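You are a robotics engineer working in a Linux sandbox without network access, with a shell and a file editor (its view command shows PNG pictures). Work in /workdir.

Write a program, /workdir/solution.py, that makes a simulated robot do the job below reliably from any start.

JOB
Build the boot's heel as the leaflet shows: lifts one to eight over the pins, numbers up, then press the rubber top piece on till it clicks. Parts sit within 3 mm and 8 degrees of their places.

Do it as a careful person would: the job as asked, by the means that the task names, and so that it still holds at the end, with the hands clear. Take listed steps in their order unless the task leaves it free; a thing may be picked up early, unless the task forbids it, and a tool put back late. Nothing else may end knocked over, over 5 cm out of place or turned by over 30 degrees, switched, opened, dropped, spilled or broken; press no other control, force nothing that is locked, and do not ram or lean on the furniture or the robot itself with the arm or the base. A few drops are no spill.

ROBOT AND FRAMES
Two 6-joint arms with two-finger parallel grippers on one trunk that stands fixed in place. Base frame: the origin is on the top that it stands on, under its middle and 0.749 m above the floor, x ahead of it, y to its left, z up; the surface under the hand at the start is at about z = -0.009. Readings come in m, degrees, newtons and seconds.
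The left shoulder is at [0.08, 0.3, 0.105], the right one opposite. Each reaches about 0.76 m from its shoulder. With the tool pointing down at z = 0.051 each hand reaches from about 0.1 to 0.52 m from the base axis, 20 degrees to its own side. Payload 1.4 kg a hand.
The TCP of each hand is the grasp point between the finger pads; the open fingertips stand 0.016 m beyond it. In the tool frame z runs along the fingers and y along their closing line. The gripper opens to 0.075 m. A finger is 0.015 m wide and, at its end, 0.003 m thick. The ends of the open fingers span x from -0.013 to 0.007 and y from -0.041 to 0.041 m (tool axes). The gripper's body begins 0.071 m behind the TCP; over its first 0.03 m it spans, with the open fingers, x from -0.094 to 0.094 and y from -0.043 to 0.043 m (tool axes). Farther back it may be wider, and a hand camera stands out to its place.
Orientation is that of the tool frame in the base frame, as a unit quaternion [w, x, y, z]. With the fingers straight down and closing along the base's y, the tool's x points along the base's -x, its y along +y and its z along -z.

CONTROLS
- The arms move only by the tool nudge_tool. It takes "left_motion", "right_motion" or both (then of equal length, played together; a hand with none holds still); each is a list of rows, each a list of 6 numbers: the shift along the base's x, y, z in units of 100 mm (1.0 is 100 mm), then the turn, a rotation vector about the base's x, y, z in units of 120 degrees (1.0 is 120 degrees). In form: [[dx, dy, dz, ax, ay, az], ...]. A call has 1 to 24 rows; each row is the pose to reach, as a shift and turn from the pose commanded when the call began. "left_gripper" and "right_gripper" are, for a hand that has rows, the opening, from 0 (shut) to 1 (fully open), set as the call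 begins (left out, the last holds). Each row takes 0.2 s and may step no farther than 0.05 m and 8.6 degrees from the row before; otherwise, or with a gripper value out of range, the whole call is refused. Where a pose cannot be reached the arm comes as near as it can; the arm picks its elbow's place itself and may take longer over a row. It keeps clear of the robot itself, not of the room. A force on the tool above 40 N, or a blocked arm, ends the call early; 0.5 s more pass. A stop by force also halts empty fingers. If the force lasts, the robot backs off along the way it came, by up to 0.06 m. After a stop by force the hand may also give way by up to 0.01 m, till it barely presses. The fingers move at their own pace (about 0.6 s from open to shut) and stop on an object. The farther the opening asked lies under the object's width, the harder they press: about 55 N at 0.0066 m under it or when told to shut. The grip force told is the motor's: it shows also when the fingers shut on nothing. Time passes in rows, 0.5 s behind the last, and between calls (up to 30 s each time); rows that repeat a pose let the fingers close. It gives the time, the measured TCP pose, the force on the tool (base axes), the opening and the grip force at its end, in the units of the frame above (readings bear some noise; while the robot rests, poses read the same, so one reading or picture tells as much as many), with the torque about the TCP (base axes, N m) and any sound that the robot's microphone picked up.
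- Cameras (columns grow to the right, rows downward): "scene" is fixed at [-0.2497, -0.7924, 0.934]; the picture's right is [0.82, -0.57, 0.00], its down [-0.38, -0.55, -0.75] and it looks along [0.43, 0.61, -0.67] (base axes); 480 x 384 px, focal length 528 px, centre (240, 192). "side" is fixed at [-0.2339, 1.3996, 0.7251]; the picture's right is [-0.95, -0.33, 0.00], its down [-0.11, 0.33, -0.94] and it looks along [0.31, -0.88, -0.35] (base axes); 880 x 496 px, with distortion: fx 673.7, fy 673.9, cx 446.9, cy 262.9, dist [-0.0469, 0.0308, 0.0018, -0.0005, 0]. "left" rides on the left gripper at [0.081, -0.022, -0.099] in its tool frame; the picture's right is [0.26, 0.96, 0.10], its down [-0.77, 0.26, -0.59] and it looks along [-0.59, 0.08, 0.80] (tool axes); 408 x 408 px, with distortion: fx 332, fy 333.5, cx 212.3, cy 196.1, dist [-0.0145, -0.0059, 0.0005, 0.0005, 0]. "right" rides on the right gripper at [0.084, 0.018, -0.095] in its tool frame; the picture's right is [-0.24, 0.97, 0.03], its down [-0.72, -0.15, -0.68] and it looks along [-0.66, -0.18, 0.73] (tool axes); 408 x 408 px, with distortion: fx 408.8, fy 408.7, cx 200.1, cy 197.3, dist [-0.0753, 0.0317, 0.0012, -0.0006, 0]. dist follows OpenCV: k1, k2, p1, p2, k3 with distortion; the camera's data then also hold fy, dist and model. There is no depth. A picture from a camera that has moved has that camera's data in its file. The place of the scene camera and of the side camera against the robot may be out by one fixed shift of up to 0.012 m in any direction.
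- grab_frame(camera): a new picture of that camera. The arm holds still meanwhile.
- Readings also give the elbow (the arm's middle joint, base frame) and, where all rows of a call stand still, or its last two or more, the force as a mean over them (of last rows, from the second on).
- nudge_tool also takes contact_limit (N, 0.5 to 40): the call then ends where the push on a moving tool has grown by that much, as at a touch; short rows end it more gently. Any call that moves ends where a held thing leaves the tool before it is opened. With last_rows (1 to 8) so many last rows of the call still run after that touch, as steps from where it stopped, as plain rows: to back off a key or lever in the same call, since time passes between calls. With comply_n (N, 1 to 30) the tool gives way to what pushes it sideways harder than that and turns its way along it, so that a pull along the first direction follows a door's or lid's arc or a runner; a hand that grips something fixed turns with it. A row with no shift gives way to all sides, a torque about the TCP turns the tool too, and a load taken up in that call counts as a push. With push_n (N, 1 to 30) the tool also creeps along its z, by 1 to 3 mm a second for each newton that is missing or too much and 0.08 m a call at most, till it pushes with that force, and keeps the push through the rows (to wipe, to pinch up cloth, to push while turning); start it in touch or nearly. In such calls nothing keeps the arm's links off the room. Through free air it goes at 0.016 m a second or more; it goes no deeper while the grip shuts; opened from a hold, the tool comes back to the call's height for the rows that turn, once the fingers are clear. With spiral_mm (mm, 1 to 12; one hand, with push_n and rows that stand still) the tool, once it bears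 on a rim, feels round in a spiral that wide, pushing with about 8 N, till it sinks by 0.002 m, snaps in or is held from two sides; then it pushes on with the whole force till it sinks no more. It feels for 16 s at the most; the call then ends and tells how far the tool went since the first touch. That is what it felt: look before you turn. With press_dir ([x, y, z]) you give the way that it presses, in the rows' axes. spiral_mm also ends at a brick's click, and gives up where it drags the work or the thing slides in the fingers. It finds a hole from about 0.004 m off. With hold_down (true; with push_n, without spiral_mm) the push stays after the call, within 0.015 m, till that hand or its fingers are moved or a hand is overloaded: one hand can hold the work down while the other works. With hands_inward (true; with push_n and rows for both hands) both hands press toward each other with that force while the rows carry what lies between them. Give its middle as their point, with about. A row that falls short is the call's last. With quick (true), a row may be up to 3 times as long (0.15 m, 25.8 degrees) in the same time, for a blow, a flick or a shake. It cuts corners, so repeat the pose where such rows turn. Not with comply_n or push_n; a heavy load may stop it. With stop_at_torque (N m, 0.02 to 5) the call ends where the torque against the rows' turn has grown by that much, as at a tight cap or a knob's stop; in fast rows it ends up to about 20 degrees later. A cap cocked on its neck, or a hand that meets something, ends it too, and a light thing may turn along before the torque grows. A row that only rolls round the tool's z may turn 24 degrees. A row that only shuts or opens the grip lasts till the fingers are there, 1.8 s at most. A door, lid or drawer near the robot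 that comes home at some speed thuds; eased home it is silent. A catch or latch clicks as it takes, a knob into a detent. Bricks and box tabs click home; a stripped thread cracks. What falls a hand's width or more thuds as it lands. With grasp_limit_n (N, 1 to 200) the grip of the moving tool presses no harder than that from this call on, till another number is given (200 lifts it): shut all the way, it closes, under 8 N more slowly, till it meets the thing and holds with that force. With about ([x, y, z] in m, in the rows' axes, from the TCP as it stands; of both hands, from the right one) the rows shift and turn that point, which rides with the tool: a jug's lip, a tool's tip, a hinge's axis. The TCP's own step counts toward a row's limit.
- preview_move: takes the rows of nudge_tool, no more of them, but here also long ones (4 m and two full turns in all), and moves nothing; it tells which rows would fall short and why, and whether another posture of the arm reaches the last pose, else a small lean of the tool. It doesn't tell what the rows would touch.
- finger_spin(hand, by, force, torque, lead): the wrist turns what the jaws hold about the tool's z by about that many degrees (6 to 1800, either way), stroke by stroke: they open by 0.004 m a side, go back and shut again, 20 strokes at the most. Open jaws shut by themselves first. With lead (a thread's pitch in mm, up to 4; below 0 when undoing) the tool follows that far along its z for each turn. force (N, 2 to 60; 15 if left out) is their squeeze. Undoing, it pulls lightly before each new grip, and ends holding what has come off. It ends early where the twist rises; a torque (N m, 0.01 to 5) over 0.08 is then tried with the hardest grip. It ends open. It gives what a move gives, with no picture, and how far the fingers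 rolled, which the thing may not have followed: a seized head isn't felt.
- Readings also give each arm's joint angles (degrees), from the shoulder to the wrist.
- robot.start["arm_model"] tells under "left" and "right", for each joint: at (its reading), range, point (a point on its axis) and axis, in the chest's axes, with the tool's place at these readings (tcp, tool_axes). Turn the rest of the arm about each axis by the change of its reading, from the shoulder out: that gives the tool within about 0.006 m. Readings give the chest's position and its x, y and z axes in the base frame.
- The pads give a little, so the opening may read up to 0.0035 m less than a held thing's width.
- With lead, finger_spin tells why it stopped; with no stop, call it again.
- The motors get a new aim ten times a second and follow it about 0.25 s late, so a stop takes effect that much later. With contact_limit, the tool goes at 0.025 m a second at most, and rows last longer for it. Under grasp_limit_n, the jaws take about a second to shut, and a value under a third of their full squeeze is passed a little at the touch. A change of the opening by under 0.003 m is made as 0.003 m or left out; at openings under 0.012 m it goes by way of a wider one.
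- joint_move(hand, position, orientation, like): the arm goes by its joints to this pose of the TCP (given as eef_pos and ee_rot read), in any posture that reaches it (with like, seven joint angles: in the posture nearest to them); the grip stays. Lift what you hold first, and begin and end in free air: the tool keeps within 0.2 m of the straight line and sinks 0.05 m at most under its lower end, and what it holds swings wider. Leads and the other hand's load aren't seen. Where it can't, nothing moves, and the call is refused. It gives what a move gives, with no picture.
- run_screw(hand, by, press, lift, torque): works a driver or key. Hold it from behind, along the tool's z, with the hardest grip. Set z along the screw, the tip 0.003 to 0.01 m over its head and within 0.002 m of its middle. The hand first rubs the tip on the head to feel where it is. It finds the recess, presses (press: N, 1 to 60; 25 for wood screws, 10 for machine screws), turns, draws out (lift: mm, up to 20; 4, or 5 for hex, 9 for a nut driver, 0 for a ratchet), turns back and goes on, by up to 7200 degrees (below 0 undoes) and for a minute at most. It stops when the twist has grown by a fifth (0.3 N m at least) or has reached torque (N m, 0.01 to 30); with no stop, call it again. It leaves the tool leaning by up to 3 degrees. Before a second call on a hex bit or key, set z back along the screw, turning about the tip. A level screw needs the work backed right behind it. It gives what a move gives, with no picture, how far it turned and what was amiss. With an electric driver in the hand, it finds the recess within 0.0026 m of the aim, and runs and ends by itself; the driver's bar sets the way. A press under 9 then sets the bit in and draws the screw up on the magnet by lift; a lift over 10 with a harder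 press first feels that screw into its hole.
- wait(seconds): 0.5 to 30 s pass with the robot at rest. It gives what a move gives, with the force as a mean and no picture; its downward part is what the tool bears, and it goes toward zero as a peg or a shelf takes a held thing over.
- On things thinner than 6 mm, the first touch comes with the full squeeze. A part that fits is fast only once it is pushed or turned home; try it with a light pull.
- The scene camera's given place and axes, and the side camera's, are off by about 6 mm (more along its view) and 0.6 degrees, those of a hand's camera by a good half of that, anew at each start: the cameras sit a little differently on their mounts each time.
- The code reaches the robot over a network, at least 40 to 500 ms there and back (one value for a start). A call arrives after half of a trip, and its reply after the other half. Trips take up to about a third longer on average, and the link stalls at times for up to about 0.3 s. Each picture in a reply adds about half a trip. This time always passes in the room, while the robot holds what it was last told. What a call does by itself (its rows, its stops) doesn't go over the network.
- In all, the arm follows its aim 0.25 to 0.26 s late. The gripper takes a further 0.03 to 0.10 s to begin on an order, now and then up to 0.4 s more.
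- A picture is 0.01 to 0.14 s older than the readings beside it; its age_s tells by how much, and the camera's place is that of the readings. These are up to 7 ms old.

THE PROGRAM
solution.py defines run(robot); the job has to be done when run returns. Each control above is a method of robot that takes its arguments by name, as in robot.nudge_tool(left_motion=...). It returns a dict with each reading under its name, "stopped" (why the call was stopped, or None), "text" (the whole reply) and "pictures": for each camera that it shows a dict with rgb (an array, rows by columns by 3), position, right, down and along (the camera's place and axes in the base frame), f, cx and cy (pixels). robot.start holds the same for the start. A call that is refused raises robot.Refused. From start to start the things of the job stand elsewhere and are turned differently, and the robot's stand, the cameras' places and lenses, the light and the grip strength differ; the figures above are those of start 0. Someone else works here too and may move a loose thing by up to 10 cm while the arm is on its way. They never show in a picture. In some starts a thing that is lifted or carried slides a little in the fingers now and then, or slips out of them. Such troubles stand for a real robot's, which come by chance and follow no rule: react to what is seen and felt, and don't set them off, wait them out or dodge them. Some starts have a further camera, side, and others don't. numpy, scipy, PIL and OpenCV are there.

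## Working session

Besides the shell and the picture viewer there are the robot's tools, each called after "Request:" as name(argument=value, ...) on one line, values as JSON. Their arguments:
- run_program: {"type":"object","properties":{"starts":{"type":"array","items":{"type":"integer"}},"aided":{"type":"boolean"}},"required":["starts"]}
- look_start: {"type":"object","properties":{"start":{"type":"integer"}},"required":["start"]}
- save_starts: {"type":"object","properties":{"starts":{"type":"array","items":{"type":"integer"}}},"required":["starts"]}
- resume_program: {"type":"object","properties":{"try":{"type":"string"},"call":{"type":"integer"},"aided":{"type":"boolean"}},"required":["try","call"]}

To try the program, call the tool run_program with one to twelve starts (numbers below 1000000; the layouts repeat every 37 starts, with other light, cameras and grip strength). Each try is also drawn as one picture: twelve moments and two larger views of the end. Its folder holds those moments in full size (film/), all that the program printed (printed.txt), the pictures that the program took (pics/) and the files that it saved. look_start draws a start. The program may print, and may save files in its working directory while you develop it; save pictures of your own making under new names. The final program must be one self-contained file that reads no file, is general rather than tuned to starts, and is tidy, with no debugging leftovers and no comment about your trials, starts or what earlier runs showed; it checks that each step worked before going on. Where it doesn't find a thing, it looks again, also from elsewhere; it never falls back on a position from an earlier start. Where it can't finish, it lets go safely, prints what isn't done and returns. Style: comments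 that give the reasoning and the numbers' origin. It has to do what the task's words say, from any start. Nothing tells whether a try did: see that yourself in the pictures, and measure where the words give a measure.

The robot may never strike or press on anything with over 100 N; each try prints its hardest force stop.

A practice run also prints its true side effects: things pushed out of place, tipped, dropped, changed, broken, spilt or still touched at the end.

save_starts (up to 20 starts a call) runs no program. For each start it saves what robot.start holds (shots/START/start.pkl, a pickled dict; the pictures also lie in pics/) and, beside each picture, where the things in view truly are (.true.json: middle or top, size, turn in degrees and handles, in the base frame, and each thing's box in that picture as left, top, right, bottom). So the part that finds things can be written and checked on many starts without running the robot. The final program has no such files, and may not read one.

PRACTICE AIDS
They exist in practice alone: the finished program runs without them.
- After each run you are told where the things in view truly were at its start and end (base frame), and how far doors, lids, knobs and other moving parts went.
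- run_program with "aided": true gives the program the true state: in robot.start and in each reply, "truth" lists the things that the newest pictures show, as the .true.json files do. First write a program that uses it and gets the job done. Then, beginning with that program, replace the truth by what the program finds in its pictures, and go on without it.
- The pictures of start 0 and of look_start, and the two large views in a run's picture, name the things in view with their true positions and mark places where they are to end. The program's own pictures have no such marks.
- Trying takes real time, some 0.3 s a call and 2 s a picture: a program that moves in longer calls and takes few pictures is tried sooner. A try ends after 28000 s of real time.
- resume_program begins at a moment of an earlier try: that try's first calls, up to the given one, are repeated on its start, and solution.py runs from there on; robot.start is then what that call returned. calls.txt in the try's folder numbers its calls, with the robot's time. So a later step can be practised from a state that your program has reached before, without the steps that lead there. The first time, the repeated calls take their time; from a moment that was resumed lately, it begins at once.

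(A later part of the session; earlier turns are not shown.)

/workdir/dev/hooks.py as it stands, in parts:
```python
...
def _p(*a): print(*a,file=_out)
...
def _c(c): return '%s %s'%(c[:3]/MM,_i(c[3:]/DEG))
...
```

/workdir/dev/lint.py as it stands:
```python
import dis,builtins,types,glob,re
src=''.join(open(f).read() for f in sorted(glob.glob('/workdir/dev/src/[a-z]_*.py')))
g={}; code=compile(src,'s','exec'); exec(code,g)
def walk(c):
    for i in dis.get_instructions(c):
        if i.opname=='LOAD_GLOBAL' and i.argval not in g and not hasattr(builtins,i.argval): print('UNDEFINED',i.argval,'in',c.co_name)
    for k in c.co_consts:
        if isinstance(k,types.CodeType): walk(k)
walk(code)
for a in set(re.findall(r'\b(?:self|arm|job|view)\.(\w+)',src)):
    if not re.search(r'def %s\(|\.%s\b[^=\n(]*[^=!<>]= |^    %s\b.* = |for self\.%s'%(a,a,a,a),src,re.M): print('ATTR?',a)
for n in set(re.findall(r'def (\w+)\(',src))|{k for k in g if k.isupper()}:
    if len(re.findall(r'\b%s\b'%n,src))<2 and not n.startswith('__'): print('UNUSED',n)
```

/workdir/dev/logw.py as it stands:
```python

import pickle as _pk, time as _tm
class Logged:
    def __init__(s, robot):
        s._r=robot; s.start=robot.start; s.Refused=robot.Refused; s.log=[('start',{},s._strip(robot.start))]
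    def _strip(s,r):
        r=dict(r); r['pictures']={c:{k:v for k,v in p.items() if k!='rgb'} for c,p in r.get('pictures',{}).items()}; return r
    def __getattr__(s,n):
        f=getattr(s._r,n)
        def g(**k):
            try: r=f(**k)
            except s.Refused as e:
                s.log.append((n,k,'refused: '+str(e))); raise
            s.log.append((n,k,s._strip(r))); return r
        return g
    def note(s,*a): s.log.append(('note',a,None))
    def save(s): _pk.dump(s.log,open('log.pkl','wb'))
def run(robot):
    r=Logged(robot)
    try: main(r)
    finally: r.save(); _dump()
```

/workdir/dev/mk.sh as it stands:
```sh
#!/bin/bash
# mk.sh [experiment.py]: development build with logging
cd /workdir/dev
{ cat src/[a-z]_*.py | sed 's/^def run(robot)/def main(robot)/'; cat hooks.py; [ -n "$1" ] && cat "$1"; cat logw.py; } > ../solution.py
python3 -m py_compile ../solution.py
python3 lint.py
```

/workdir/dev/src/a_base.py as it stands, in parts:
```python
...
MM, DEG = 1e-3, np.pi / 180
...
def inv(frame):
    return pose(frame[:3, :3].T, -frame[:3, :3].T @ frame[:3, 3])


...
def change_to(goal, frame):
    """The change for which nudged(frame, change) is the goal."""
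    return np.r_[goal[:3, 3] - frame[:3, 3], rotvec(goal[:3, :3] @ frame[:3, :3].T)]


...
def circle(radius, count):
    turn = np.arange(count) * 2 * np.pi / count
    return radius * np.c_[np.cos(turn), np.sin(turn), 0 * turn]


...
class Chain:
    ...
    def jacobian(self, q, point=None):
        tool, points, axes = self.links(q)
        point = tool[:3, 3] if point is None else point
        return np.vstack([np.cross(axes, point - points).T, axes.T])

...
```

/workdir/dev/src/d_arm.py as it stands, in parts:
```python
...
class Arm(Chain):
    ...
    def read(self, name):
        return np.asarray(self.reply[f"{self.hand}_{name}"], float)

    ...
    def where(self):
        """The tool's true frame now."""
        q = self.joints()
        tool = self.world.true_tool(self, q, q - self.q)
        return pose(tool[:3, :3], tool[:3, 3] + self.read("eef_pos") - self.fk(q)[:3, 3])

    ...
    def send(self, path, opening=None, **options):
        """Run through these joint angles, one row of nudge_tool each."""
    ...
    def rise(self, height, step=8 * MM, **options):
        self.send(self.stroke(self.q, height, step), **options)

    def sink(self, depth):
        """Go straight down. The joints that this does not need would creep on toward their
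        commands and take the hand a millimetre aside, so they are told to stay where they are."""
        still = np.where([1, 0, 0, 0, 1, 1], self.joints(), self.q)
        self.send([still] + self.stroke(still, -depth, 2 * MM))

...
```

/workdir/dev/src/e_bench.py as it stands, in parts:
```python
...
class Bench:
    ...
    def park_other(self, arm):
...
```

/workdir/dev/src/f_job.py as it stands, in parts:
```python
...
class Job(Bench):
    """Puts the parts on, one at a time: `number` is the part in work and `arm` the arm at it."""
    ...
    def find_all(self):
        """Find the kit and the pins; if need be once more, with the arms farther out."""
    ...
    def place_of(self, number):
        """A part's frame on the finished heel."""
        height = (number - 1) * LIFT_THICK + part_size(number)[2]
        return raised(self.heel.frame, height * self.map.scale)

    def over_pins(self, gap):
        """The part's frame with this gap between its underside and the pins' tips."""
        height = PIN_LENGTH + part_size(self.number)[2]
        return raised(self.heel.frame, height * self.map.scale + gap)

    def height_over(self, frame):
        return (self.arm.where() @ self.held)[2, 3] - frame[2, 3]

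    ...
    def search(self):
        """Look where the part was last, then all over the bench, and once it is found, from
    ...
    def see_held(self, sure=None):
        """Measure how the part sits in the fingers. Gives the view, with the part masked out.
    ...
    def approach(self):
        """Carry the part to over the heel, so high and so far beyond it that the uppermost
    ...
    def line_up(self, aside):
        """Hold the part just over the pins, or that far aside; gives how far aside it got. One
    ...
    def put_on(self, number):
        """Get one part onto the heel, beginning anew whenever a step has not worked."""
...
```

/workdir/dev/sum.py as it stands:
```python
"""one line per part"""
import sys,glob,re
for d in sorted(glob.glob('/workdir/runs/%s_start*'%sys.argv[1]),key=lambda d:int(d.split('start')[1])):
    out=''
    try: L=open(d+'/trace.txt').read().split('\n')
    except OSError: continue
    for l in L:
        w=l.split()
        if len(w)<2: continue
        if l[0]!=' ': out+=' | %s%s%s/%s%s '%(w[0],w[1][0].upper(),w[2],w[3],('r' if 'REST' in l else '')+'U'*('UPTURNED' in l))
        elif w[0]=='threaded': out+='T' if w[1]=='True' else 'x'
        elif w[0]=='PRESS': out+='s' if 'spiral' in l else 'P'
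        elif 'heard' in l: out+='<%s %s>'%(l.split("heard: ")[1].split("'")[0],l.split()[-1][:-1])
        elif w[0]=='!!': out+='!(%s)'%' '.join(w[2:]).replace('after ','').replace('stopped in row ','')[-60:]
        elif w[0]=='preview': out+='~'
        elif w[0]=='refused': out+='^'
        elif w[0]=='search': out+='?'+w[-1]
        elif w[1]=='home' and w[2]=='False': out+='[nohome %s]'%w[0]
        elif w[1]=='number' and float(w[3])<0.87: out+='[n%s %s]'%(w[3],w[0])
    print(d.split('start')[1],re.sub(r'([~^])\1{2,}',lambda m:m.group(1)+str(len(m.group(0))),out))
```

```bash
cd /workdir/dev && python3 sum.py 033; awk '/^6 /{p=1} /^7 /{p=0} p' ../runs/033_start157/trace.txt | grep -v "preview\|refused" | grep -B1 -A0 "threaded\|^6\|number" | grep -v '^--' | cut -c1-120 | paste - - | cut -c1-150 | head -40
```

```text
146  | 1R180/24 T | 2L-90/-18 xT | 3L0/-12r  | 3L0/18 T | 4R180/24 T | 5L0/18 T | 6R180/24 T | 7R180/24 T | 8L0/18 T | 9L0/18 T<snap 17>P
147  | 1R180/30 T | 2R180/30 T | 3L0/-12r  | 3L0/30 T | 4R0/-12r  | 4R180/30 T | 5R0/-12r  | 5R180/30 T | 6R180/24 T | 7L0/30 T | 8L0/30 T | 9L0/30 [n0.00 v108]xxTP<snap 20>P
148  | 1R180/0r  | 1R180/24 T | 2L0/24 T[n0.85 v54][nohome v54] | 3R180/30 T | 4L0/24 T | 5L0/-6r  | 5L0/24 T | 6R180/24 T | 7L0/24 T | 8R-90/-24 [n0.00 v98]T | 9L180/-18 T<snap 16>P
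149  | 1R180/24 T | 2L0/18 T | 3R180/24 T^18 | 4R180/-12r  | 4L0/24 T | 5L0/24 T | 6L0/24 T | 7L0/24 T | 8R180/-6r  | 8L0/24 !(it lies otherwise than before (v96)) | 8L0/24 T | 9R180/36 !(10 (right hand): the held thing left the tool (v108))[nohome v109][nohome v110][nohome v111][nohome v112]?v114 | 9R180/42rU ?v120 | 9R180/0r  | 9L0/24 TP<snap 22>P
151  | 1L0/30 T | 2L0/18 T | 3L0/18 T | 4R180/36r  | 4L0/24 [n0.66 v62]T | 5L0/24 T | 6R180/30 T | 7L-90/-30 T | 8L0/18 [n0.60 v90]T | 9L0/24 T<snap 19>P
157  | 1L-90/-18 xT | 2R90/30 T | 3R180/30 xT | 4L-90/-18 !(the fingers do not get down beside it (v62)) | 4L-90/-24 !(the fingers do not get down beside it (v64)) | 4R0/36r  | 4L-90/-18 T | 5L90/24 xxT | 6R90/30 xxxxxxxxxx!(its holes do not find the pins (v118)) | 6R0/-24 xxxxxxxxxx!(its holes do not find the pins (v144)) | 6R180/-6r  | 6L0/18 T | 7L0/18 xT | 8R0/-24 T | 9L0/18 [n0.24 v177]TP<snap 20>P
162  | 1R90/18 T | 2L90/18r  | 2R90/18 T | 3L-90/-12r  | 3L0/24 T | 4R0/30r  | 4R90/18 T | 5R90/18 T | 6R90/18 T | 7R90/18 T | 8R90/18 T^27 | 9R0/-24r !(the hand does not get there (v106))^55 | 9R0/-30r !(the hand does not get there (v107))^72 | 9L0/12r  | 9L0/18 [n0.13 v115]T<snap 17>P
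165  | 1L0/18 T | 2L0/18 T^4 | 3R0/-24r  | 3L0/24 T | 4R0/0r  | 4R180/24 T | 5L0/18 T | 6R180/24 xT | 7L0/-36r  | 7L0/24 T | 8L0/18 [n0.81 v102]T | 9L-90/-24 TP<snap 19>P
166  | 1R90/18 T | 2L0/18 T | 3L-90/18r  | 3L0/18 T | 4R180/0r  | 4R90/18 T | 5L0/18 T | 6R90/18 xxT | 7L0/18 xT | 8R0/18r  | 8R90/18 T | 9L0/18 [n0.00 v117]xTP<snap 21>P
167  | 1R180/24 T | 2L0/24 T | 3L180/12r  | 3L0/30 T | 4R180/24 T | 5L0/-12r  | 5R180/24 T | 6R180/24 T | 7R180/24 T | 8L0/24 T | 9L180/-18r  | 9L0/30 TP<snap 20>P
169  | 1R0/0r  | 1L90/12 T | 2L0/0r  | 2L90/12 T | 3L0/0r  | 3L90/12 T | 4L0/18r  | 4L90/12 T | 5L90/18 T | 6R0/-6r  | 6L90/18 xT | 7L90/12 T | 8L90/12 T | 9L0/-12r  | 9L90/12 T<snap 18>P
176  | 1R90/24 T | 2R90/18 T | 3R90/18 T | 4R90/18 T | 5R0/6r  | 5R90/18 T | 6R90/30 T | 7R90/18 T | 8R180/6r  | 8R90/18 T | 9R180/12r  | 9R90/18 T<snap 19>P
6 right 90 30 build at [ 290 -403   21] tilt 0   t 728 cpu 55	  v94 held [-1.4  0.2 -0.9] [ 0 -1  0] sup 0.81 w 46.5 d 6.5 heel [-2.1 -4.2 94. ] [-1  
  v94 number 5 0.95 [1.4 0.3]	  v96 held [-1.4  0.2 -0.9] [ 0 -1  1] sup 0.86 w 46.5 d 6.6 heel [-0.7 -1.1 53.5] [1 1 0] F [3 3 6]
  threaded False -1.1	  v99 held [-1.5  0.7 -0.9] [-1 -1  1] sup 0.85 w 46.5 d 6.6 heel [-0.7  2.  56.4] [2 2 0] F [1 3 7]
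  threaded False 1.7	  v102 held [-1.5  0.6 -0.9] [-1 -1  1] sup 0.82 w 46.5 d 6.6 heel [-0.5 -0.6 53.6] [1 1 0] F [3 4 7]
  threaded False -1.3	  v105 held [-1.5  0.7 -1. ] [-1 -1  1] sup 0.83 w 46.5 d 6.7 heel [-0.7  0.9 56.1] [1 1 0] F [3 3 8]
  threaded False 1.2	  v108 held [-1.5  0.6 -0.9] [-1 -1  1] sup 0.81 w 46.5 d 6.6 heel [-0.3 -0.1 53.7] [1 1 0] F [2 4 7]
  threaded False -1.3	  v110 held [-1.6  0.8 -1. ] [-1 -1  1] sup 0.82 w 46.5 d 6.7 heel [-0.1  3.2 56.4] [2 2 0] F [3 4 8]
  threaded False 1.3	  v112 held [-1.5  0.7 -1. ] [-1 -1  1] sup 0.82 w 46.5 d 6.7 heel [-0.1 -0.2 53.6] [1 1 0] F [3 4 6]
  threaded False -1.3	  v114 held [-1.6  0.8 -1. ] [-1 -1  1] sup 0.86 w 46.5 d 6.7 heel [ 0.9  1.7 56.5] [2 2 0] F [ 4  5 10]
  threaded False 1.8	  v116 held [-1.5  0.5 -1. ] [-1 -1  1] sup 0.82 w 46.5 d 6.6 heel [-0.2 -0.4 52.6] [1 2 0] F [2 4 6]
  threaded False -2.4	  v118 held [-1.6  0.7 -1. ] [-1 -1  1] sup 0.82 w 46.5 d 6.7 heel [-2.3 -0.1 56.3] [2 2 0] F [3 4 9]
  threaded False 1.2	  !! thread its holes do not find the pins (after v118)
6 right 0 -24 build at [ 296 -399   21] tilt 0   t 970 cpu 64	  v123 held [-2.  -0.6 -1.5] [0 1 0] sup 0.91 w 42.5 d 8.6  F [0 1 1]
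  v123 number 5 0.96 [1.  0.2]	  v125 held [-2.7 -0.7 -2. ] [0 2 0] sup 0.92 w 42.5 d 8.7 heel [-0.2 -0.5 53.1] [2 2 0] F [4 1 6]
  threaded False -2.2	  v127 held [-2.7 -0.7 -2. ] [0 2 0] sup 0.88 w 42.5 d 8.8 heel [ 0.2 -0.2 53. ] [1 1 0] F [8 4 6]
  threaded False -2.1	  v129 held [-2.7 -0.7 -2. ] [0 2 0] sup 0.91 w 42.5 d 8.8 heel [-0.1 -0.2 53.4] [1 0 0] F [3 0 5]
  threaded False -1.8	  v131 held [-2.7 -0.7 -2. ] [0 2 0] sup 0.92 w 42.5 d 8.8 heel [ 1.5  0.4 55.3] [2 0 0] F [3 1 5]
  threaded False -0.2	  v133 held [-2.7 -0.7 -2. ] [0 2 0] sup 0.95 w 42.5 d 8.8 heel [-1.5 -0.1 54.9] [2 0 0] F [4 1 6]
  threaded False -0.3	  v135 held [-2.8 -0.6 -2.1] [0 2 0] sup 0.92 w 42.5 d 8.8 heel [-2.   2.4 55.4] [2 1 0] F [5 2 5]
  threaded False 0.2	  v137 held [-2.7 -0.7 -2. ] [0 2 0] sup 0.93 w 42.5 d 8.8 heel [ 0.7  0.3 52.9] [1 0 0] F [4 2 5]
  threaded False -2.4	  v140 held [-2.7 -0.7 -2. ] [0 1 0] sup 0.90 w 42.5 d 8.8 heel [-0.3 -0.5 53.3] [1 0 0] F [5 0 6]
  threaded False -2.3	  v142 held [-2.7 -0.7 -2. ] [0 1 0] sup 0.92 w 42.5 d 8.8 heel [-2.4  0.4 55.3] [1 1 0] F [7 2 8]
  threaded False -0.4	  v144 held [-2.8 -0.7 -2.1] [0 2 0] sup 0.91 w 42.5 d 8.8 heel [-1.5 -2.5 55. ] [2 1 0] F [6 1 8]
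  threaded False -0.4	  !! thread its holes do not find the pins (after v144)
6 right 180 -6 build at [ 296 -398   23] tilt 0  REST [200   0   0] t 1158 cpu 77	  v148 held [ 0.3  0.2 -0.3] [ 0 -1  0] sup 0.93 w 42.3 d 8.5  F [-1
6 left 0 18 build at [199  -2   5] tilt 0   t 1217 cpu 82	  v153 held [ 0.2 -0.4 -0.6] [0 0 0] sup 0.87 w 42.0 d 5.6 heel [ 0.8  2.4 97.3] [ 0 -1  1] 
  v153 number 5 0.96 [-0.8 -1.1]	  v156 held [ 0.2 -0.4 -0.6] [0 0 0] sup 0.90 w 42.0 d 5.6 heel [-0.4  0.2 42.3] [0 0 0] F [ 4 -5  2]
  threaded True -12.6	  v157 number 6 0.92 [ 0.6 -0.4]
```

```bash
cd /workdir/dev && cat held.py; rm -f /tmp/o.png; python3 held.py 033_start157 107 108 116 126 127 137 155 156; awk '/^6 /{p=1} /^7 /{p=0} p' ../runs/033_start157/trace.txt | grep "v10[78] \|v11[56] \|v12[67] \|v13[67] \|v15[56] " | cut -c1-120
```

```text
from st import *
b,V=state(sys.argv[1]); M=b.map; ims=[]
for i in map(int,sys.argv[2:]):
    v=V[i]; f=v.tool@v.held; sg=part_sighting(v,f,M.scale,v.number)
    ims.append(crop(v,f[:3,3],115,2.2,[(sg.pixels,(255,0,255)),(v.project(apply(f,np.vstack([sg.points,HOLES])*M.scale)),(0,0,255)),(v.project(apply(b.heel.frame,(HOLES+UP*PIN_LENGTH)*M.scale)),(0,255,0))]))
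print(M.scale); tile(ims,3,'/tmp/o.png')
0.9759479666617437
  v107 held [-1.5  0.7 -1. ] [-1 -1  1] sup 0.84 w 46.5 d 6.7 heel [ 0.3 -1.1 60.9] [0 0 0] F [1 1 1]
  v108 held [-1.5  0.6 -0.9] [-1 -1  1] sup 0.81 w 46.5 d 6.6 heel [-0.3 -0.1 53.7] [1 1 0] F [2 4 7]
  v115 held [-1.5  0.7 -1. ] [-1 -1  1] sup 0.84 w 46.5 d 6.7 heel [-0.3 -0.5 61.6] [0 0 0] F [4 3 2]
  v116 held [-1.5  0.5 -1. ] [-1 -1  1] sup 0.82 w 46.5 d 6.6 heel [-0.2 -0.4 52.6] [1 2 0] F [2 4 6]
  v126 held [-2.7 -0.8 -2. ] [0 2 0] sup 0.90 w 42.5 d 8.7 heel [ 0.5 -1.6 61.1] [0 0 0] F [5 2 2]
  v127 held [-2.7 -0.7 -2. ] [0 2 0] sup 0.88 w 42.5 d 8.8 heel [ 0.2 -0.2 53. ] [1 1 0] F [8 4 6]
  v136 held [-2.7 -0.7 -2. ] [0 2 0] sup 0.90 w 42.5 d 8.8 heel [ 0.4  0.  59.9] [0 0 0] F [4 2 2]
  v137 held [-2.7 -0.7 -2. ] [0 2 0] sup 0.93 w 42.5 d 8.8 heel [ 0.7  0.3 52.9] [1 0 0] F [4 2 5]
  v155 held [ 0.2 -0.5 -0.7] [0 0 0] sup 0.88 w 42.0 d 5.6 heel [-0.4 -0.  62.1] [0 0 0] F [ 4 -4  3]
  v156 held [ 0.2 -0.4 -0.6] [0 0 0] sup 0.90 w 42.0 d 5.6 heel [-0.4  0.2 42.3] [0 0 0] F [ 4 -5  2]
```

View /tmp/o.png

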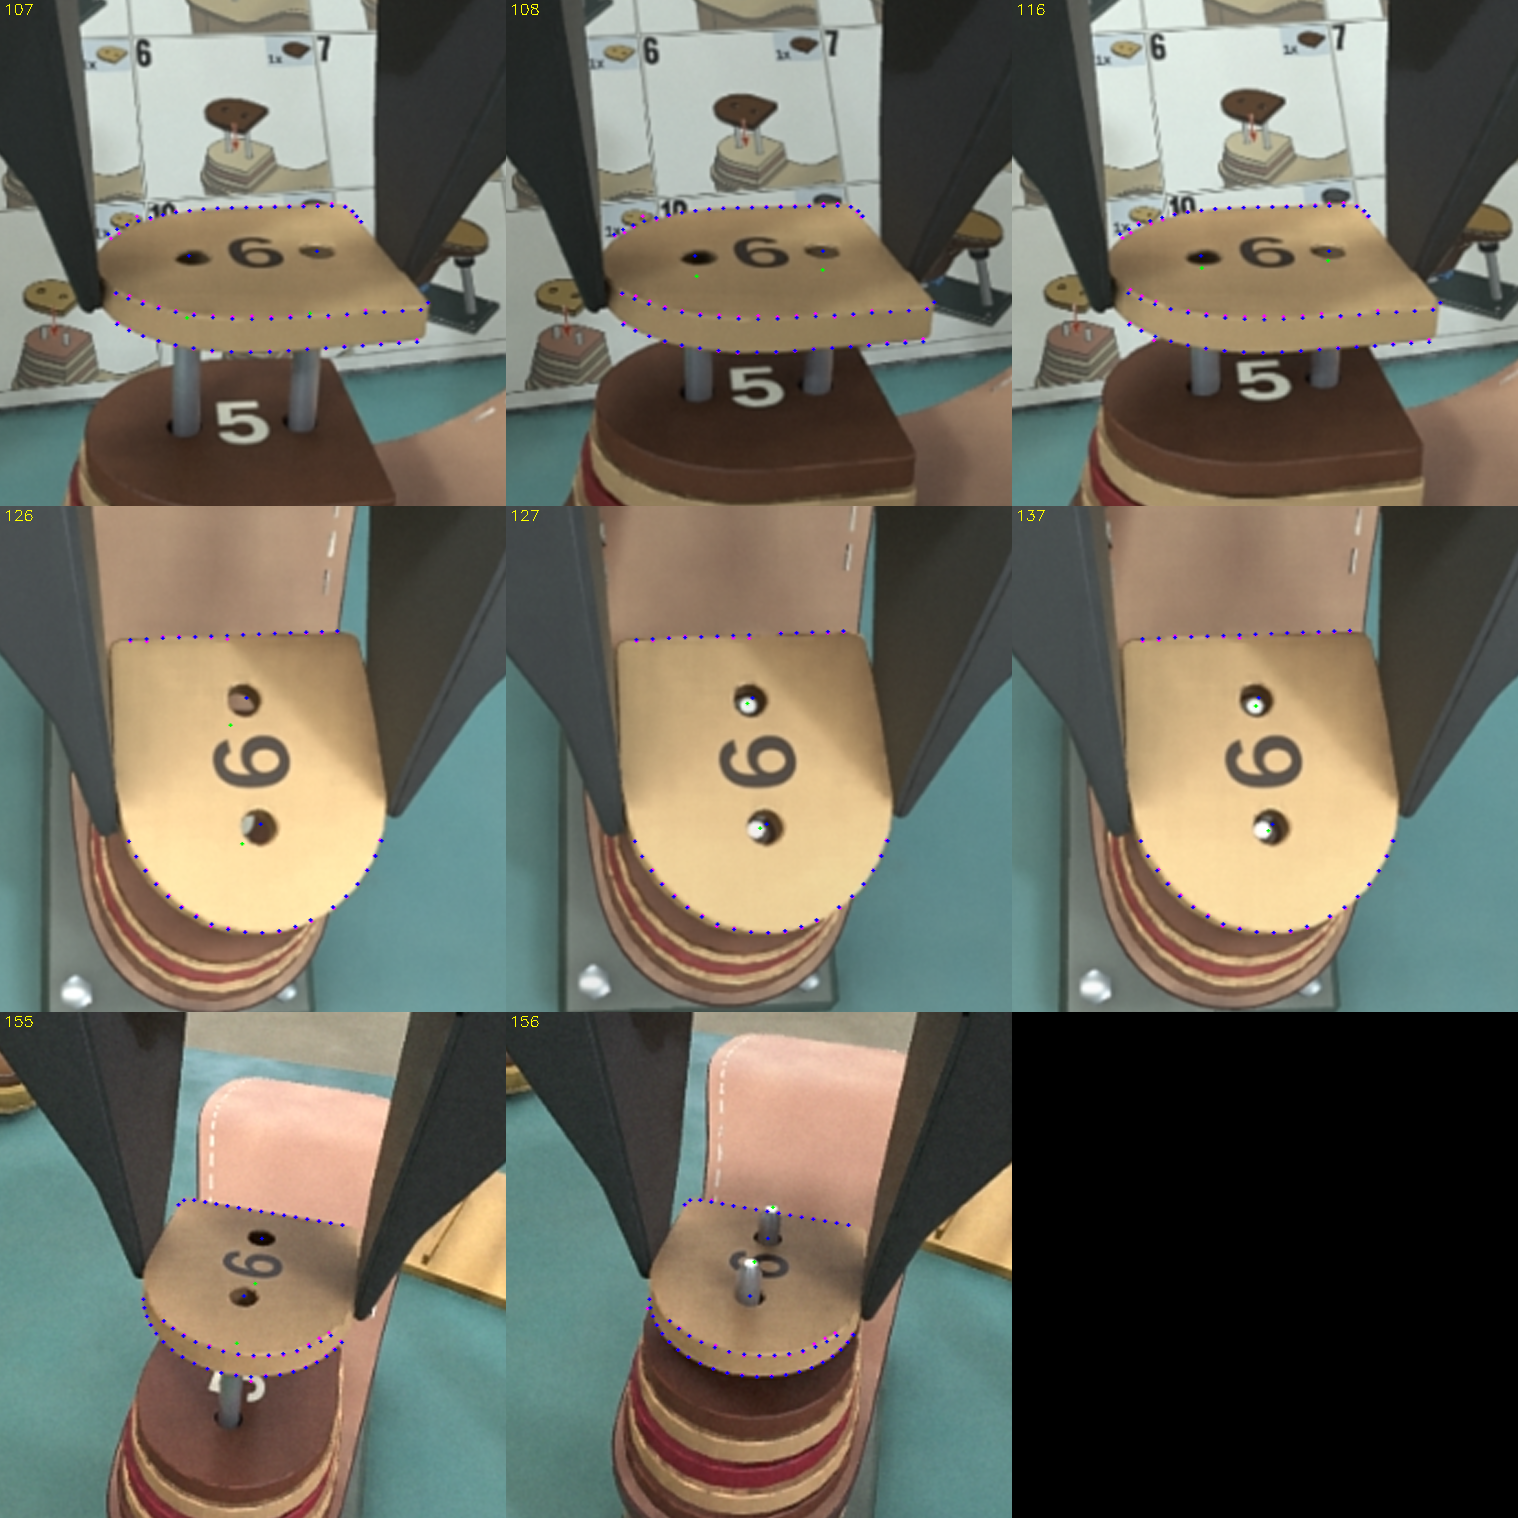

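```bash
cd /workdir/dev && cat > miss.py <<'E'
import glob,re,sys,numpy as np
def heel(l): return np.array(re.search(r'heel \[(.*?)\]',l).group(1).split(),float)
T=[]
for d in sorted(glob.glob('/workdir/runs/%s_start*'%sys.argv[1])):
    L=open(d+'/trace.txt').read().split('\n'); o=''
    for i,l in enumerate(L):
        if l[:1].isdigit(): w=l.split(); cur='%s%s%s/%s'%(w[0],w[1][0].upper(),w[2],w[3]); first=True
        if l.startswith('  threaded') and cur[0]!='9':
            a,b=heel(L[i-2]),heel(L[i-1]); h=float(l.split()[-1])
            if 'False' in l:
                o+=(' '+cur if first else '')+' (%.1f,%.1f)%.1f'%(*b[:2],h); first=False
            else: T.append((*a[:2],*b[:2],h))
    if o: print(d[14:].replace('_start',' '),o)
T=np.array(T); print(len(T),T.mean(0).round(2),T.std(0).round(2),np.sort(T[:,4])[-25:])
E
python3 miss.py '03[0-3]'
```

```text
030 121  8L0/42 (-1.8,3.3)1.8 (-3.5,-1.4)-3.6 (2.7,1.8)1.3 (-3.5,-1.2)-3.0 (1.3,0.3)1.6
030 124  3L180/-24 (1.7,0.3)-0.8 8R180/24 (-0.5,-1.1)-1.0
030 126  4R180/36 (0.2,1.4)1.6 6L0/18 (-0.3,-0.3)1.7 8L0/18 (0.1,0.9)1.5 (-1.7,0.2)1.2
031 126  1L0/24 (0.7,-0.5)0.7
031 137  4R90/12 (-0.9,-1.2)-1.2 (0.2,1.6)-0.9 (-0.8,-1.4)-0.8
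031 138  6R180/36 (-0.8,0.5)1.4 (0.2,0.3)-0.1 (-0.4,1.8)-1.6 (-0.3,1.8)-1.2
031 140  3R180/24 (0.6,-0.1)1.6 (2.6,-0.6)1.5 (0.2,-0.6)1.2 (1.5,-0.6)1.3 (1.6,-1.8)-1.5 (1.7,-2.4)-1.4 (-0.5,-1.4)1.6 (1.5,-2.2)-1.0 (1.6,-0.3)1.3 (1.1,-1.9)0.1
033 146  2L-90/-18 (0.4,1.6)-3.9
033 157  1L-90/-18 (0.9,0.8)-3.9 3R180/30 (0.2,-0.7)-0.4 5L90/24 (0.1,-0.3)-1.7 (-0.2,0.9)-1.7 6R90/30 (-0.7,-1.1)-1.1 (-0.7,2.0)1.7 (-0.5,-0.6)-1.3 (-0.7,0.9)1.2 (-0.3,-0.1)-1.3 (-0.1,3.2)1.3 (-0.1,-0.2)-1.3 (0.9,1.7)1.8 (-0.2,-0.4)-2.4 (-2.3,-0.1)1.2 6R0/-24 (-0.2,-0.5)-2.2 (0.2,-0.2)-2.1 (-0.1,-0.2)-1.8 (1.5,0.4)-0.2 (-1.5,-0.1)-0.3 (-2.0,2.4)0.2 (0.7,0.3)-2.4 (-0.3,-0.5)-2.3 (-2.4,0.4)-0.4 (-1.5,-2.5)-0.4 7L0/18 (0.1,0.2)-2.4
033 165  6R180/24 (-0.1,0.2)2.0
033 166  6R90/18 (-1.0,0.8)-2.6 (-0.2,0.9)-3.0 7L0/18 (-0.0,0.5)-2.2
033 169  6L90/18 (-0.3,0.3)0.4
295 [ -0.03  -0.05  -0.18  -0.07 -11.99] [0.58 0.51 0.74 0.56 1.77] [-8.8 -8.8 -8.5 -8.4 -8.4 -8.2 -8.2 -8.1 -8.  -7.9 -7.7 -7.6 -7.4 -7.2
 -7.  -6.8 -6.6 -6.5 -6.5 -6.2 -6.1 -6.  -6.  -5.7 -5.6]
```

```bash
cd /workdir/dev && cat > xjig.py <<'E'

def jiggle(self,r):
    sway=circle(r,10)@np.linalg.inv(self.jacobian(self.q))[:,:3].T
    self.send([*(self.q+sway),*(self.q+sway/2),self.q])
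_rng=np.random.default_rng(1)
_sop=Job.set_on_pins
def sop(self):
    arm=self.arm; self.approach()
    for k in range(4):
        a=_rng.uniform(0,6.28); r=_rng.uniform(1.2,2.2)*MM
        got=self.line_up(np.array([np.cos(a),np.sin(a),0])*r)
        arm.sink(min(19 * MM, self.height_over(self.place_of(self.number)) + MM))
        def st(): return '(%.1f,%.1f,%.1f)'%tuple((arm.where()@self.held-self.over_pins(0))[:3,3]/MM)
        o='JIG %d %s aim (%.1f,%.1f) %s'%(self.number,arm.hand[0],*(got[:2]/MM),st()); h0=self.held
        for r in (4,7,10):
            if self.height_over(self.over_pins(0))<-6*MM: break
            jiggle(arm,r*MM); o+=' r%d %s'%(r,st())
        self.see_held(); _p('  '+o,'slip',_c(change_to(self.held,h0)))
        if k==3 and self.height_over(self.over_pins(0))<-6*MM: return
        arm.rise(-self.height_over(self.over_pins(25 * MM)), 4 * MM)
    _sop(self)
Job.set_on_pins=sop
def main(robot):
    job=Job(robot); job.find_all()
    for n in range(1,7): job.put_on(n)
    job.park_other(None)
E
./mk.sh xjig.py
```

```text
(no output)
```

Request:
run_program(starts=[157,140,166], aided=true)

```text
start 157: the program ran to its end; ended at 1401 s after 643 calls; force stops 0; side effects: none; picture: runs/034_start157/film.png
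truly, at the start (base frame, m): heel lift middle [0.234, 0.139, 0.011], turned 106.0 degrees; heel lift middle [0.294, -0.323, 0.011], turned -87.0 degrees; heel lift middle [0.195, -0.39, 0.011], turned 64.0 degrees; heel lift middle [0.147, 0.21, 0.011], turned 94.0 degrees; heel lift middle [0.157, 0.123, 0.011], turned -77.0 degrees; heel lift middle [0.272, -0.406, 0.011], turned -81.0 degrees; heel lift middle [0.227, 0.221, 0.011], turned -81.0 degrees; heel lift middle [0.206, -0.321, 0.011], turned 85.0 degrees; rubber top piece middle [0.199, 0.426, -0.004], turned 91.0 degrees; ribbed board middle [0.242, -0.366, 0.0], turned -99.0 degrees; ribbed board middle [0.191, 0.172, 0.0], turned -82.0 degrees; sealed cement tin middle [0.689, 0.384, 0.056], turned -12.0 degrees; sneaker middle [0.714, -0.439, 0.039], turned 107.0 degrees; heel leaflet middle [0.67, -0.038, 0.126], turned -74.0 degrees
truly, at the end (base frame, m): heel lift middle [0.318, 0.004, 0.115], turned -83.0 degrees; heel lift middle [0.317, 0.003, 0.12], turned -82.0 degrees; heel lift middle [0.318, 0.002, 0.126], turned -81.0 degrees; heel lift middle [0.318, 0.002, 0.132], turned -81.0 degrees; heel lift middle [0.318, 0.001, 0.137], turned -80.0 degrees; heel lift middle [0.318, 0.0, 0.143], turned -80.0 degrees; heel lift middle [0.225, 0.215, 0.011], turned -81.0 degrees; heel lift middle [0.21, -0.316, 0.011], turned 85.0 degrees; rubber top piece middle [0.199, 0.426, -0.004], turned 91.0 degrees; ribbed board middle [0.245, -0.361, 0.0], turned -99.0 degrees
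Part 1: the fingers do not get down beside it.

start 140: the program ran to its end; ended at 1927 s after 884 calls; force stops 0; side effects: none; picture: runs/034_start140/film.png
truly, at the start (base frame, m): heel lift middle [0.489, 0.204, 0.013], turned -112.0 degrees; heel lift middle [0.2, -0.319, 0.013], turned -60.0 degrees; heel lift middle [0.284, -0.361, 0.013], turned 127.0 degrees; heel lift middle [0.388, 0.227, 0.013], turned 135.0 degrees; heel lift middle [0.317, -0.287, 0.013], turned 117.0 degrees; heel lift middle [0.422, 0.155, 0.013], turned 121.0 degrees; heel lift middle [0.239, -0.255, 0.013], turned 75.0 degrees; heel lift middle [0.446, 0.267, 0.013], turned -60.0 degrees; rubber top piece middle [0.402, 0.432, -0.002], turned 24.0 degrees; ribbed board middle [0.434, 0.214, 0.002], turned -60.0 degrees; ribbed board middle [0.258, -0.303, 0.002], turned -115.0 degrees; sneaker middle [0.648, -0.491, 0.041], turned 80.0 degrees; sealed cement tin middle [0.738, 0.246, 0.064], turned -18.0 degrees; heel leaflet middle [0.67, -0.068, 0.136], turned -96.0 degrees
truly, at the end (base frame, m): heel lift middle [0.311, 0.058, 0.122], turned -97.0 degrees; heel lift middle [0.311, 0.058, 0.127], turned -96.0 degrees; heel lift middle [0.31, 0.056, 0.133], turned -95.0 degrees; heel lift middle [0.31, 0.056, 0.139], turned -96.0 degrees; heel lift middle [0.31, 0.055, 0.145], turned -95.0 degrees; heel lift middle [0.31, 0.054, 0.151], turned -95.0 degrees; heel lift middle [0.225, -0.25, 0.013], turned 85.0 degrees; heel lift middle [0.446, 0.267, 0.013], turned -60.0 degrees; rubber top piece middle [0.344, 0.401, -0.002], turned 23.0 degrees
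Part 3: its holes do not find the pins.
Part 5: it lies otherwise than before.

start 166: the program ran to its end; ended at 1202 s after 553 calls; force stops 0; side effects: none; picture: runs/034_start166/film.png
truly, at the start (base frame, m): heel lift middle [0.312, -0.36, 0.013], turned -56.0 degrees; heel lift middle [0.154, 0.163, 0.013], turned -96.0 degrees; heel lift middle [0.251, 0.093, 0.013], turned 93.0 degrees; heel lift middle [0.408, -0.295, 0.013], turned 73.0 degrees; heel lift middle [0.174, 0.073, 0.013], turned -68.0 degrees; heel lift middle [0.403, -0.374, 0.013], turned -68.0 degrees; heel lift middle [0.238, 0.181, 0.013], turned -73.0 degrees; heel lift middle [0.328, -0.288, 0.013], turned 56.0 degrees; rubber top piece middle [0.123, -0.088, -0.002], turned 1.0 degrees; ribbed board middle [0.366, -0.326, 0.002], turned -98.0 degrees; sealed cement tin middle [0.434, 0.453, 0.061], turned 96.0 degrees; ribbed board middle [0.203, 0.127, 0.002], turned -75.0 degrees; heel leaflet middle [0.57, 0.084, 0.135], turned -60.0 degrees
truly, at the end (base frame, m): heel lift middle [0.269, -0.025, 0.121], turned -54.0 degrees; heel lift middle [0.27, -0.026, 0.127], turned -53.0 degrees; heel lift middle [0.27, -0.027, 0.132], turned -55.0 degrees; heel lift middle [0.271, -0.027, 0.138], turned -54.0 degrees; heel lift middle [0.272, -0.028, 0.144], turned -54.0 degrees; heel lift middle [0.272, -0.028, 0.15], turned -56.0 degrees; heel lift middle [0.236, 0.185, 0.013], turned -73.0 degrees; heel lift middle [0.332, -0.281, 0.013], turned 49.0 degrees; rubber top piece middle [0.123, -0.088, -0.002], turned 1.0 degrees; sealed cement tin middle [0.434, 0.453, 0.061], turned 96.0 degrees; ribbed board middle [0.366, -0.324, 0.002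], turned -106.0 degrees
```

```bash
cd /workdir/dev && grep -h JIG ../runs/034_start*/trace.txt | wc -l; grep -h JIG ../runs/034_start*/trace.txt | grep r4 | sed 's/  JIG //; s/aim //; s/slip //; s/  */ /g'
```

```text
76
1 l (-2.1,-0.8) (-2.5,-1.3,0.4) r4 (-0.7,-0.4,0.3) r7 (-0.2,-1.2,0.5) r10 (-0.1,-2.8,0.6) [-0. 0.1 -0. ] [0 0 0]
1 l (1.2,1.5) (2.5,1.3,0.4) r4 (3.2,1.5,0.6) r7 (1.1,0.3,-10.6) [0. 0.1 0. ] [0 0 0]
1 l (-0.8,1.5) (-0.8,2.3,0.3) r4 (1.0,0.7,-6.5) [-0. 0. -0.] [0 0 0]
1 l (0.9,-1.5) (1.4,-1.6,0.6) r4 (1.9,-1.5,0.5) r7 (0.3,-3.3,0.5) r10 (1.8,-4.4,0.8) [-0. 0. -0.] [0 0 0]
2 l (-1.1,2.3) (-0.1,-0.2,-3.3) r4 (0.1,-0.3,-9.5) [0. 0.1 0. ] [0 0 0]
2 l (-0.9,2.0) (0.1,-0.2,-5.9) r4 (0.8,0.6,-9.9) [ 0. -0. 0.] [0 0 0]
3 r (1.3,0.7) (0.6,1.5,1.3) r4 (0.3,1.9,1.1) r7 (2.1,2.0,1.4) r10 (2.8,1.8,1.1) [-0. 0.1 -0. ] [0 0 0]
3 r (0.1,1.4) (-0.9,1.5,1.4) r4 (-0.8,1.7,1.1) r7 (1.4,3.3,1.6) r10 (1.8,1.9,0.8) [-0. 0. -0.] [0 0 0]
3 r (0.0,-1.5) (-0.5,-0.7,0.8) r4 (0.4,-1.3,0.6) r7 (0.3,-0.8,0.8) r10 (0.8,-0.5,0.8) [-0. -0. -0.] [0 0 0]
3 r (-1.6,0.4) (-1.8,0.3,1.1) r4 (-3.0,1.2,1.0) r7 (-1.7,1.8,1.1) r10 (0.1,1.4,0.7) [-0. -0. -0.] [0 1 0]
3 r (1.3,-0.6) (1.2,-1.1,-0.5) r4 (2.4,-2.0,-0.4) r7 (0.9,-0.3,-7.3) [-0. -0.1 -0. ] [0 1 0]
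3 r (-1.5,-0.6) (-1.4,-1.0,-0.9) r4 (0.1,0.6,-9.7) [0.1 0. 0. ] [0 0 0]
3 r (1.2,2.3) (2.8,1.8,-0.7) r4 (3.3,1.8,-0.4) r7 (3.1,2.6,-0.7) r10 (2.3,3.7,-0.6) [0.2 0.1 0.2] [ 0 -1 0]
3 r (-1.3,-0.4) (-0.6,0.3,-5.0) r4 (0.5,-0.2,-5.8) r7 (0.0,0.3,-9.0) [0. 0. 0.] [0 0 0]
4 l (-1.2,-0.9) (-1.5,-1.5,0.6) r4 (-0.4,-0.9,0.9) r7 (0.1,0.6,-10.2) [-0. -0. -0.] [0 0 0]
4 l (-1.5,-1.7) (-2.5,-1.4,0.7) r4 (-1.6,-1.0,0.5) r7 (-0.6,0.3,-12.9) [-0. -0. -0.] [0 0 0]
5 r (1.2,-1.3) (0.1,-1.4,-0.0) r4 (-0.5,-0.5,-9.5) [-0. -0. -0.] [0 0 0]
5 r (-1.8,0.2) (-2.2,0.7,-1.2) r4 (-1.3,0.3,-6.9) [0. 0. 0.] [0 0 0]
6 l (-0.3,-2.0) (0.4,-0.9,0.4) r4 (0.4,-1.1,0.6) r7 (2.9,0.1,0.0) r10 (2.5,-3.6,0.2) [-0. -0. -0.] [0 1 0]
6 l (0.0,1.1) (1.7,1.5,-0.4) r4 (-0.7,0.7,-11.1) [ 0. -0.1 0. ] [0 0 0]
1 l (-2.1,-0.5) (-2.0,-0.1,0.6) r4 (-1.8,-0.6,0.5) r7 (-1.0,-2.4,0.6) r10 (0.9,-4.6,0.9) [-0. 0.1 -0. ] [0 1 0]
1 l (1.7,1.3) (1.5,1.7,0.7) r4 (1.9,1.3,0.6) r7 (3.9,0.1,0.8) r10 (4.3,-3.9,1.6) [-0. -0. -0.] [0 0 0]
1 l (1.3,-1.2) (1.9,-0.8,0.8) r4 (2.0,-0.6,0.8) r7 (3.2,-3.2,0.9) r10 (2.8,-6.7,1.1) [-0. 0. -0.] [0 0 0]
2 r (-1.6,-0.4) (-1.6,0.5,1.7) r4 (-0.4,-0.8,1.2) r7 (0.2,-0.9,-12.0) [ 0. -0. 0.] [0 0 0]
2 r (-0.0,-1.6) (0.4,-1.8,0.9) r4 (1.1,-0.7,-8.5) [-0.2 0. -0.1] [ 0 -1 0]
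2 r (-0.7,1.6) (-0.6,1.8,1.4) r4 (0.6,2.4,1.8) r7 (0.6,5.8,1.9) r10 (1.1,6.1,2.3) [0.1 0.1 0. ] [0 1 0]
2 r (-0.2,1.8) (-0.4,2.6,1.2) r4 (0.1,2.3,1.5) r7 (1.4,5.0,2.2) r10 (0.1,5.9,1.0) [-0. 0.1 -0. ] [0 0 0]
3 r (1.4,1.1) (2.2,1.6,-0.3) r4 (2.3,3.0,0.3) r7 (0.6,3.6,-9.4) [-0. -0. -0.] [0 0 0]
3 r (1.2,1.3) (0.7,1.9,-0.6) r4 (0.1,3.3,0.3) r7 (1.1,4.0,-8.9) [-0. -0. -0.] [0 0 0]
3 r (-0.5,-1.3) (0.3,-1.2,-0.7) r4 (0.7,0.3,0.0) r7 (0.7,0.3,-0.7) r10 (2.1,1.6,-0.7) [-0. 0.1 -0. ] [0 0 0]
3 r (-2.1,0.3) (-1.7,0.9,-0.9) r4 (-0.9,1.0,-0.0) r7 (-1.7,2.2,-0.5) r10 (-0.3,4.6,-9.9) [-0. 0.1 -0. ] [0 0 0]
4 l (1.8,-0.2) (1.4,-1.2,-0.8) r4 (2.3,-2.9,-0.5) r7 (4.7,-4.4,-0.9) r10 (0.4,0.9,-8.4) [ 0.1 -0. 0.1] [ 0 -1 0]
4 l (1.4,2.2) (2.3,2.5,-1.2) r4 (3.2,1.0,-0.8) r7 (-0.1,0.4,-9.8) [0. 0. 0.] [0 0 0]
4 l (-1.4,-0.6) (-0.5,1.1,-4.9) r4 (0.4,1.8,-9.8) [0.1 0. 0.1] [ 0 -1 0]
5 l (-1.2,-1.1) (-0.5,-0.1,-0.5) r4 (0.1,-2.9,-0.0) r7 (2.0,-4.9,0.2) r10 (1.6,-7.6,-0.1) [-0. 0.1 -0. ] [0 0 0]
5 l (-1.5,-1.3) (-1.6,-0.6,-0.9) r4 (-0.7,-1.4,-0.4) r7 (1.5,-4.5,-0.3) r10 (0.5,-6.9,-0.4) [-0. -0.1 -0. ] [0 0 0]
5 l (-1.4,0.5) (-2.3,0.5,-0.3) r4 (-0.4,-0.1,-0.4) r7 (1.5,-3.9,-0.0) r10 (0.5,-7.1,-0.1) [-0. 0. -0.] [0 0 0]
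6 r (-1.5,-1.8) (-1.3,-1.3,2.1) r4 (-1.6,-0.8,1.9) r7 (-0.2,0.1,-10.2) [ 0. -0.4 0. ] [0 0 0]
6 r (-2.0,0.4) (-2.0,-1.0,1.6) r4 (-4.1,1.4,1.8) r7 (-2.2,2.8,2.2) r10 (-1.8,5.0,2.1) [-0. -0. -0.] [0 0 0]
1 r (-2.2,0.2) (-2.1,0.6,-1.0) r4 (-1.2,0.3,-1.1) r7 (-1.8,0.9,-1.1) r10 (0.9,0.5,-11.2) [-0. -0. -0.] [0 0 0]
1 r (1.2,2.0) (1.7,1.6,-1.1) r4 (1.7,1.8,-1.2) r7 (1.1,4.4,-0.8) r10 (1.3,4.7,-0.8) [-0. 0. -0.] [0 0 0]
1 r (-0.9,1.5) (-0.3,1.7,-0.9) r4 (-0.3,1.8,-1.0) r7 (-1.7,4.0,-0.8) r10 (-0.3,4.8,-0.8) [-0. 0. -0.] [0 0 0]
1 r (0.5,-1.1) (0.4,-1.4,-1.0) r4 (0.4,-1.2,-1.1) r7 (1.7,-0.5,-11.6) [-0. 0. -0.] [0 0 0]
2 l (-0.7,-0.7) (-1.5,0.1,-1.0) r4 (-0.2,-0.8,-6.7) [ 0. -0. 0.] [0 0 0]
2 l (-1.1,1.7) (-1.1,2.3,-0.9) r4 (-0.5,1.4,-1.1) r7 (-0.8,-0.8,-1.0) r10 (0.9,-0.5,-5.2) [-0. -0.1 -0. ] [0 0 0]
2 l (-0.8,1.5) (-1.3,0.9,-0.9) r4 (-1.2,0.8,-1.0) r7 (0.9,-0.7,-8.4) [ 0. -0.1 0. ] [0 0 0]
3 l (0.7,1.0) (0.7,0.3,1.0) r4 (1.3,0.5,1.1) r7 (1.5,-0.5,0.9) r10 (-1.0,0.7,-11.1) [ 0. -0. 0.] [0 1 0]
3 l (0.4,1.5) (-0.4,2.2,0.8) r4 (-0.4,1.9,0.8) r7 (0.1,0.4,-9.1) [-0. -0. -0.] [0 0 0]
3 l (-0.1,-1.8) (-0.8,-1.9,0.9) r4 (-0.7,-2.1,0.8) r7 (0.4,-3.6,1.0) r10 (-0.1,-6.3,1.0) [-0. 0. -0.] [0 1 0]
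3 l (-2.6,-0.1) (-3.5,-0.2,0.7) r4 (-2.3,0.8,0.4) r7 (-1.7,-0.2,-8.6) [0. 0. 0.] [0 0 0]
4 r (2.1,-0.9) (1.7,-1.3,0.9) r4 (1.9,-1.4,0.7) r7 (2.1,-0.7,0.8) r10 (1.8,1.6,1.1) [-0. 0.1 -0. ] [0 0 0]
4 r (0.8,1.6) (1.0,1.9,0.9) r4 (1.3,1.5,0.6) r7 (0.4,3.2,0.9) r10 (2.1,4.1,0.8) [-0. -0. -0.] [0 0 0]
5 l (-1.5,-1.7) (-1.8,-1.0,-1.4) r4 (-1.8,-1.5,-1.0) r7 (-1.6,-3.5,-1.2) r10 (0.3,-1.6,-11.2) [0. 0. 0.] [0 0 0]
5 l (-1.4,-1.5) (-1.5,-1.3,-1.9) r4 (-1.2,-2.3,-1.4) r7 (0.5,-1.9,-6.9) [-0. 0. -0.] [0 0 0]
5 l (2.1,0.5) (1.5,0.8,-1.4) r4 (2.4,0.4,-1.7) r7 (2.4,-1.0,-6.2) [-0. -0.1 -0. ] [0 0 0]
5 l (-0.8,0.7) (0.1,0.9,-1.7) r4 (-0.2,0.2,-1.4) r7 (-0.2,-2.4,-1.4) r10 (0.7,-1.3,-7.8) [0. 0.1 0. ] [0 0 0]
6 r (-1.1,-1.5) (-1.5,-1.0,-0.5) r4 (-1.6,-1.1,-0.7) r7 (-1.6,-0.3,-0.3) r10 (0.6,-0.1,-12.3) [-0.1 0.1 -0. ] [0 0 0]
6 r (-1.3,-0.8) (-1.2,-2.3,-0.4) r4 (-1.9,-1.8,-0.4) r7 (-1.4,-0.9,-0.5) r10 (0.5,-0.0,-9.7) [-0. -0.1 -0. ] [0 0 0]
6 r (-2.0,0.0) (-2.6,-0.8,-0.2) r4 (-3.2,-0.3,-0.2) r7 (-2.8,0.9,-0.4) r10 (-0.0,0.1,-11.9) [-0. 0. -0.] [0 0 0]
```

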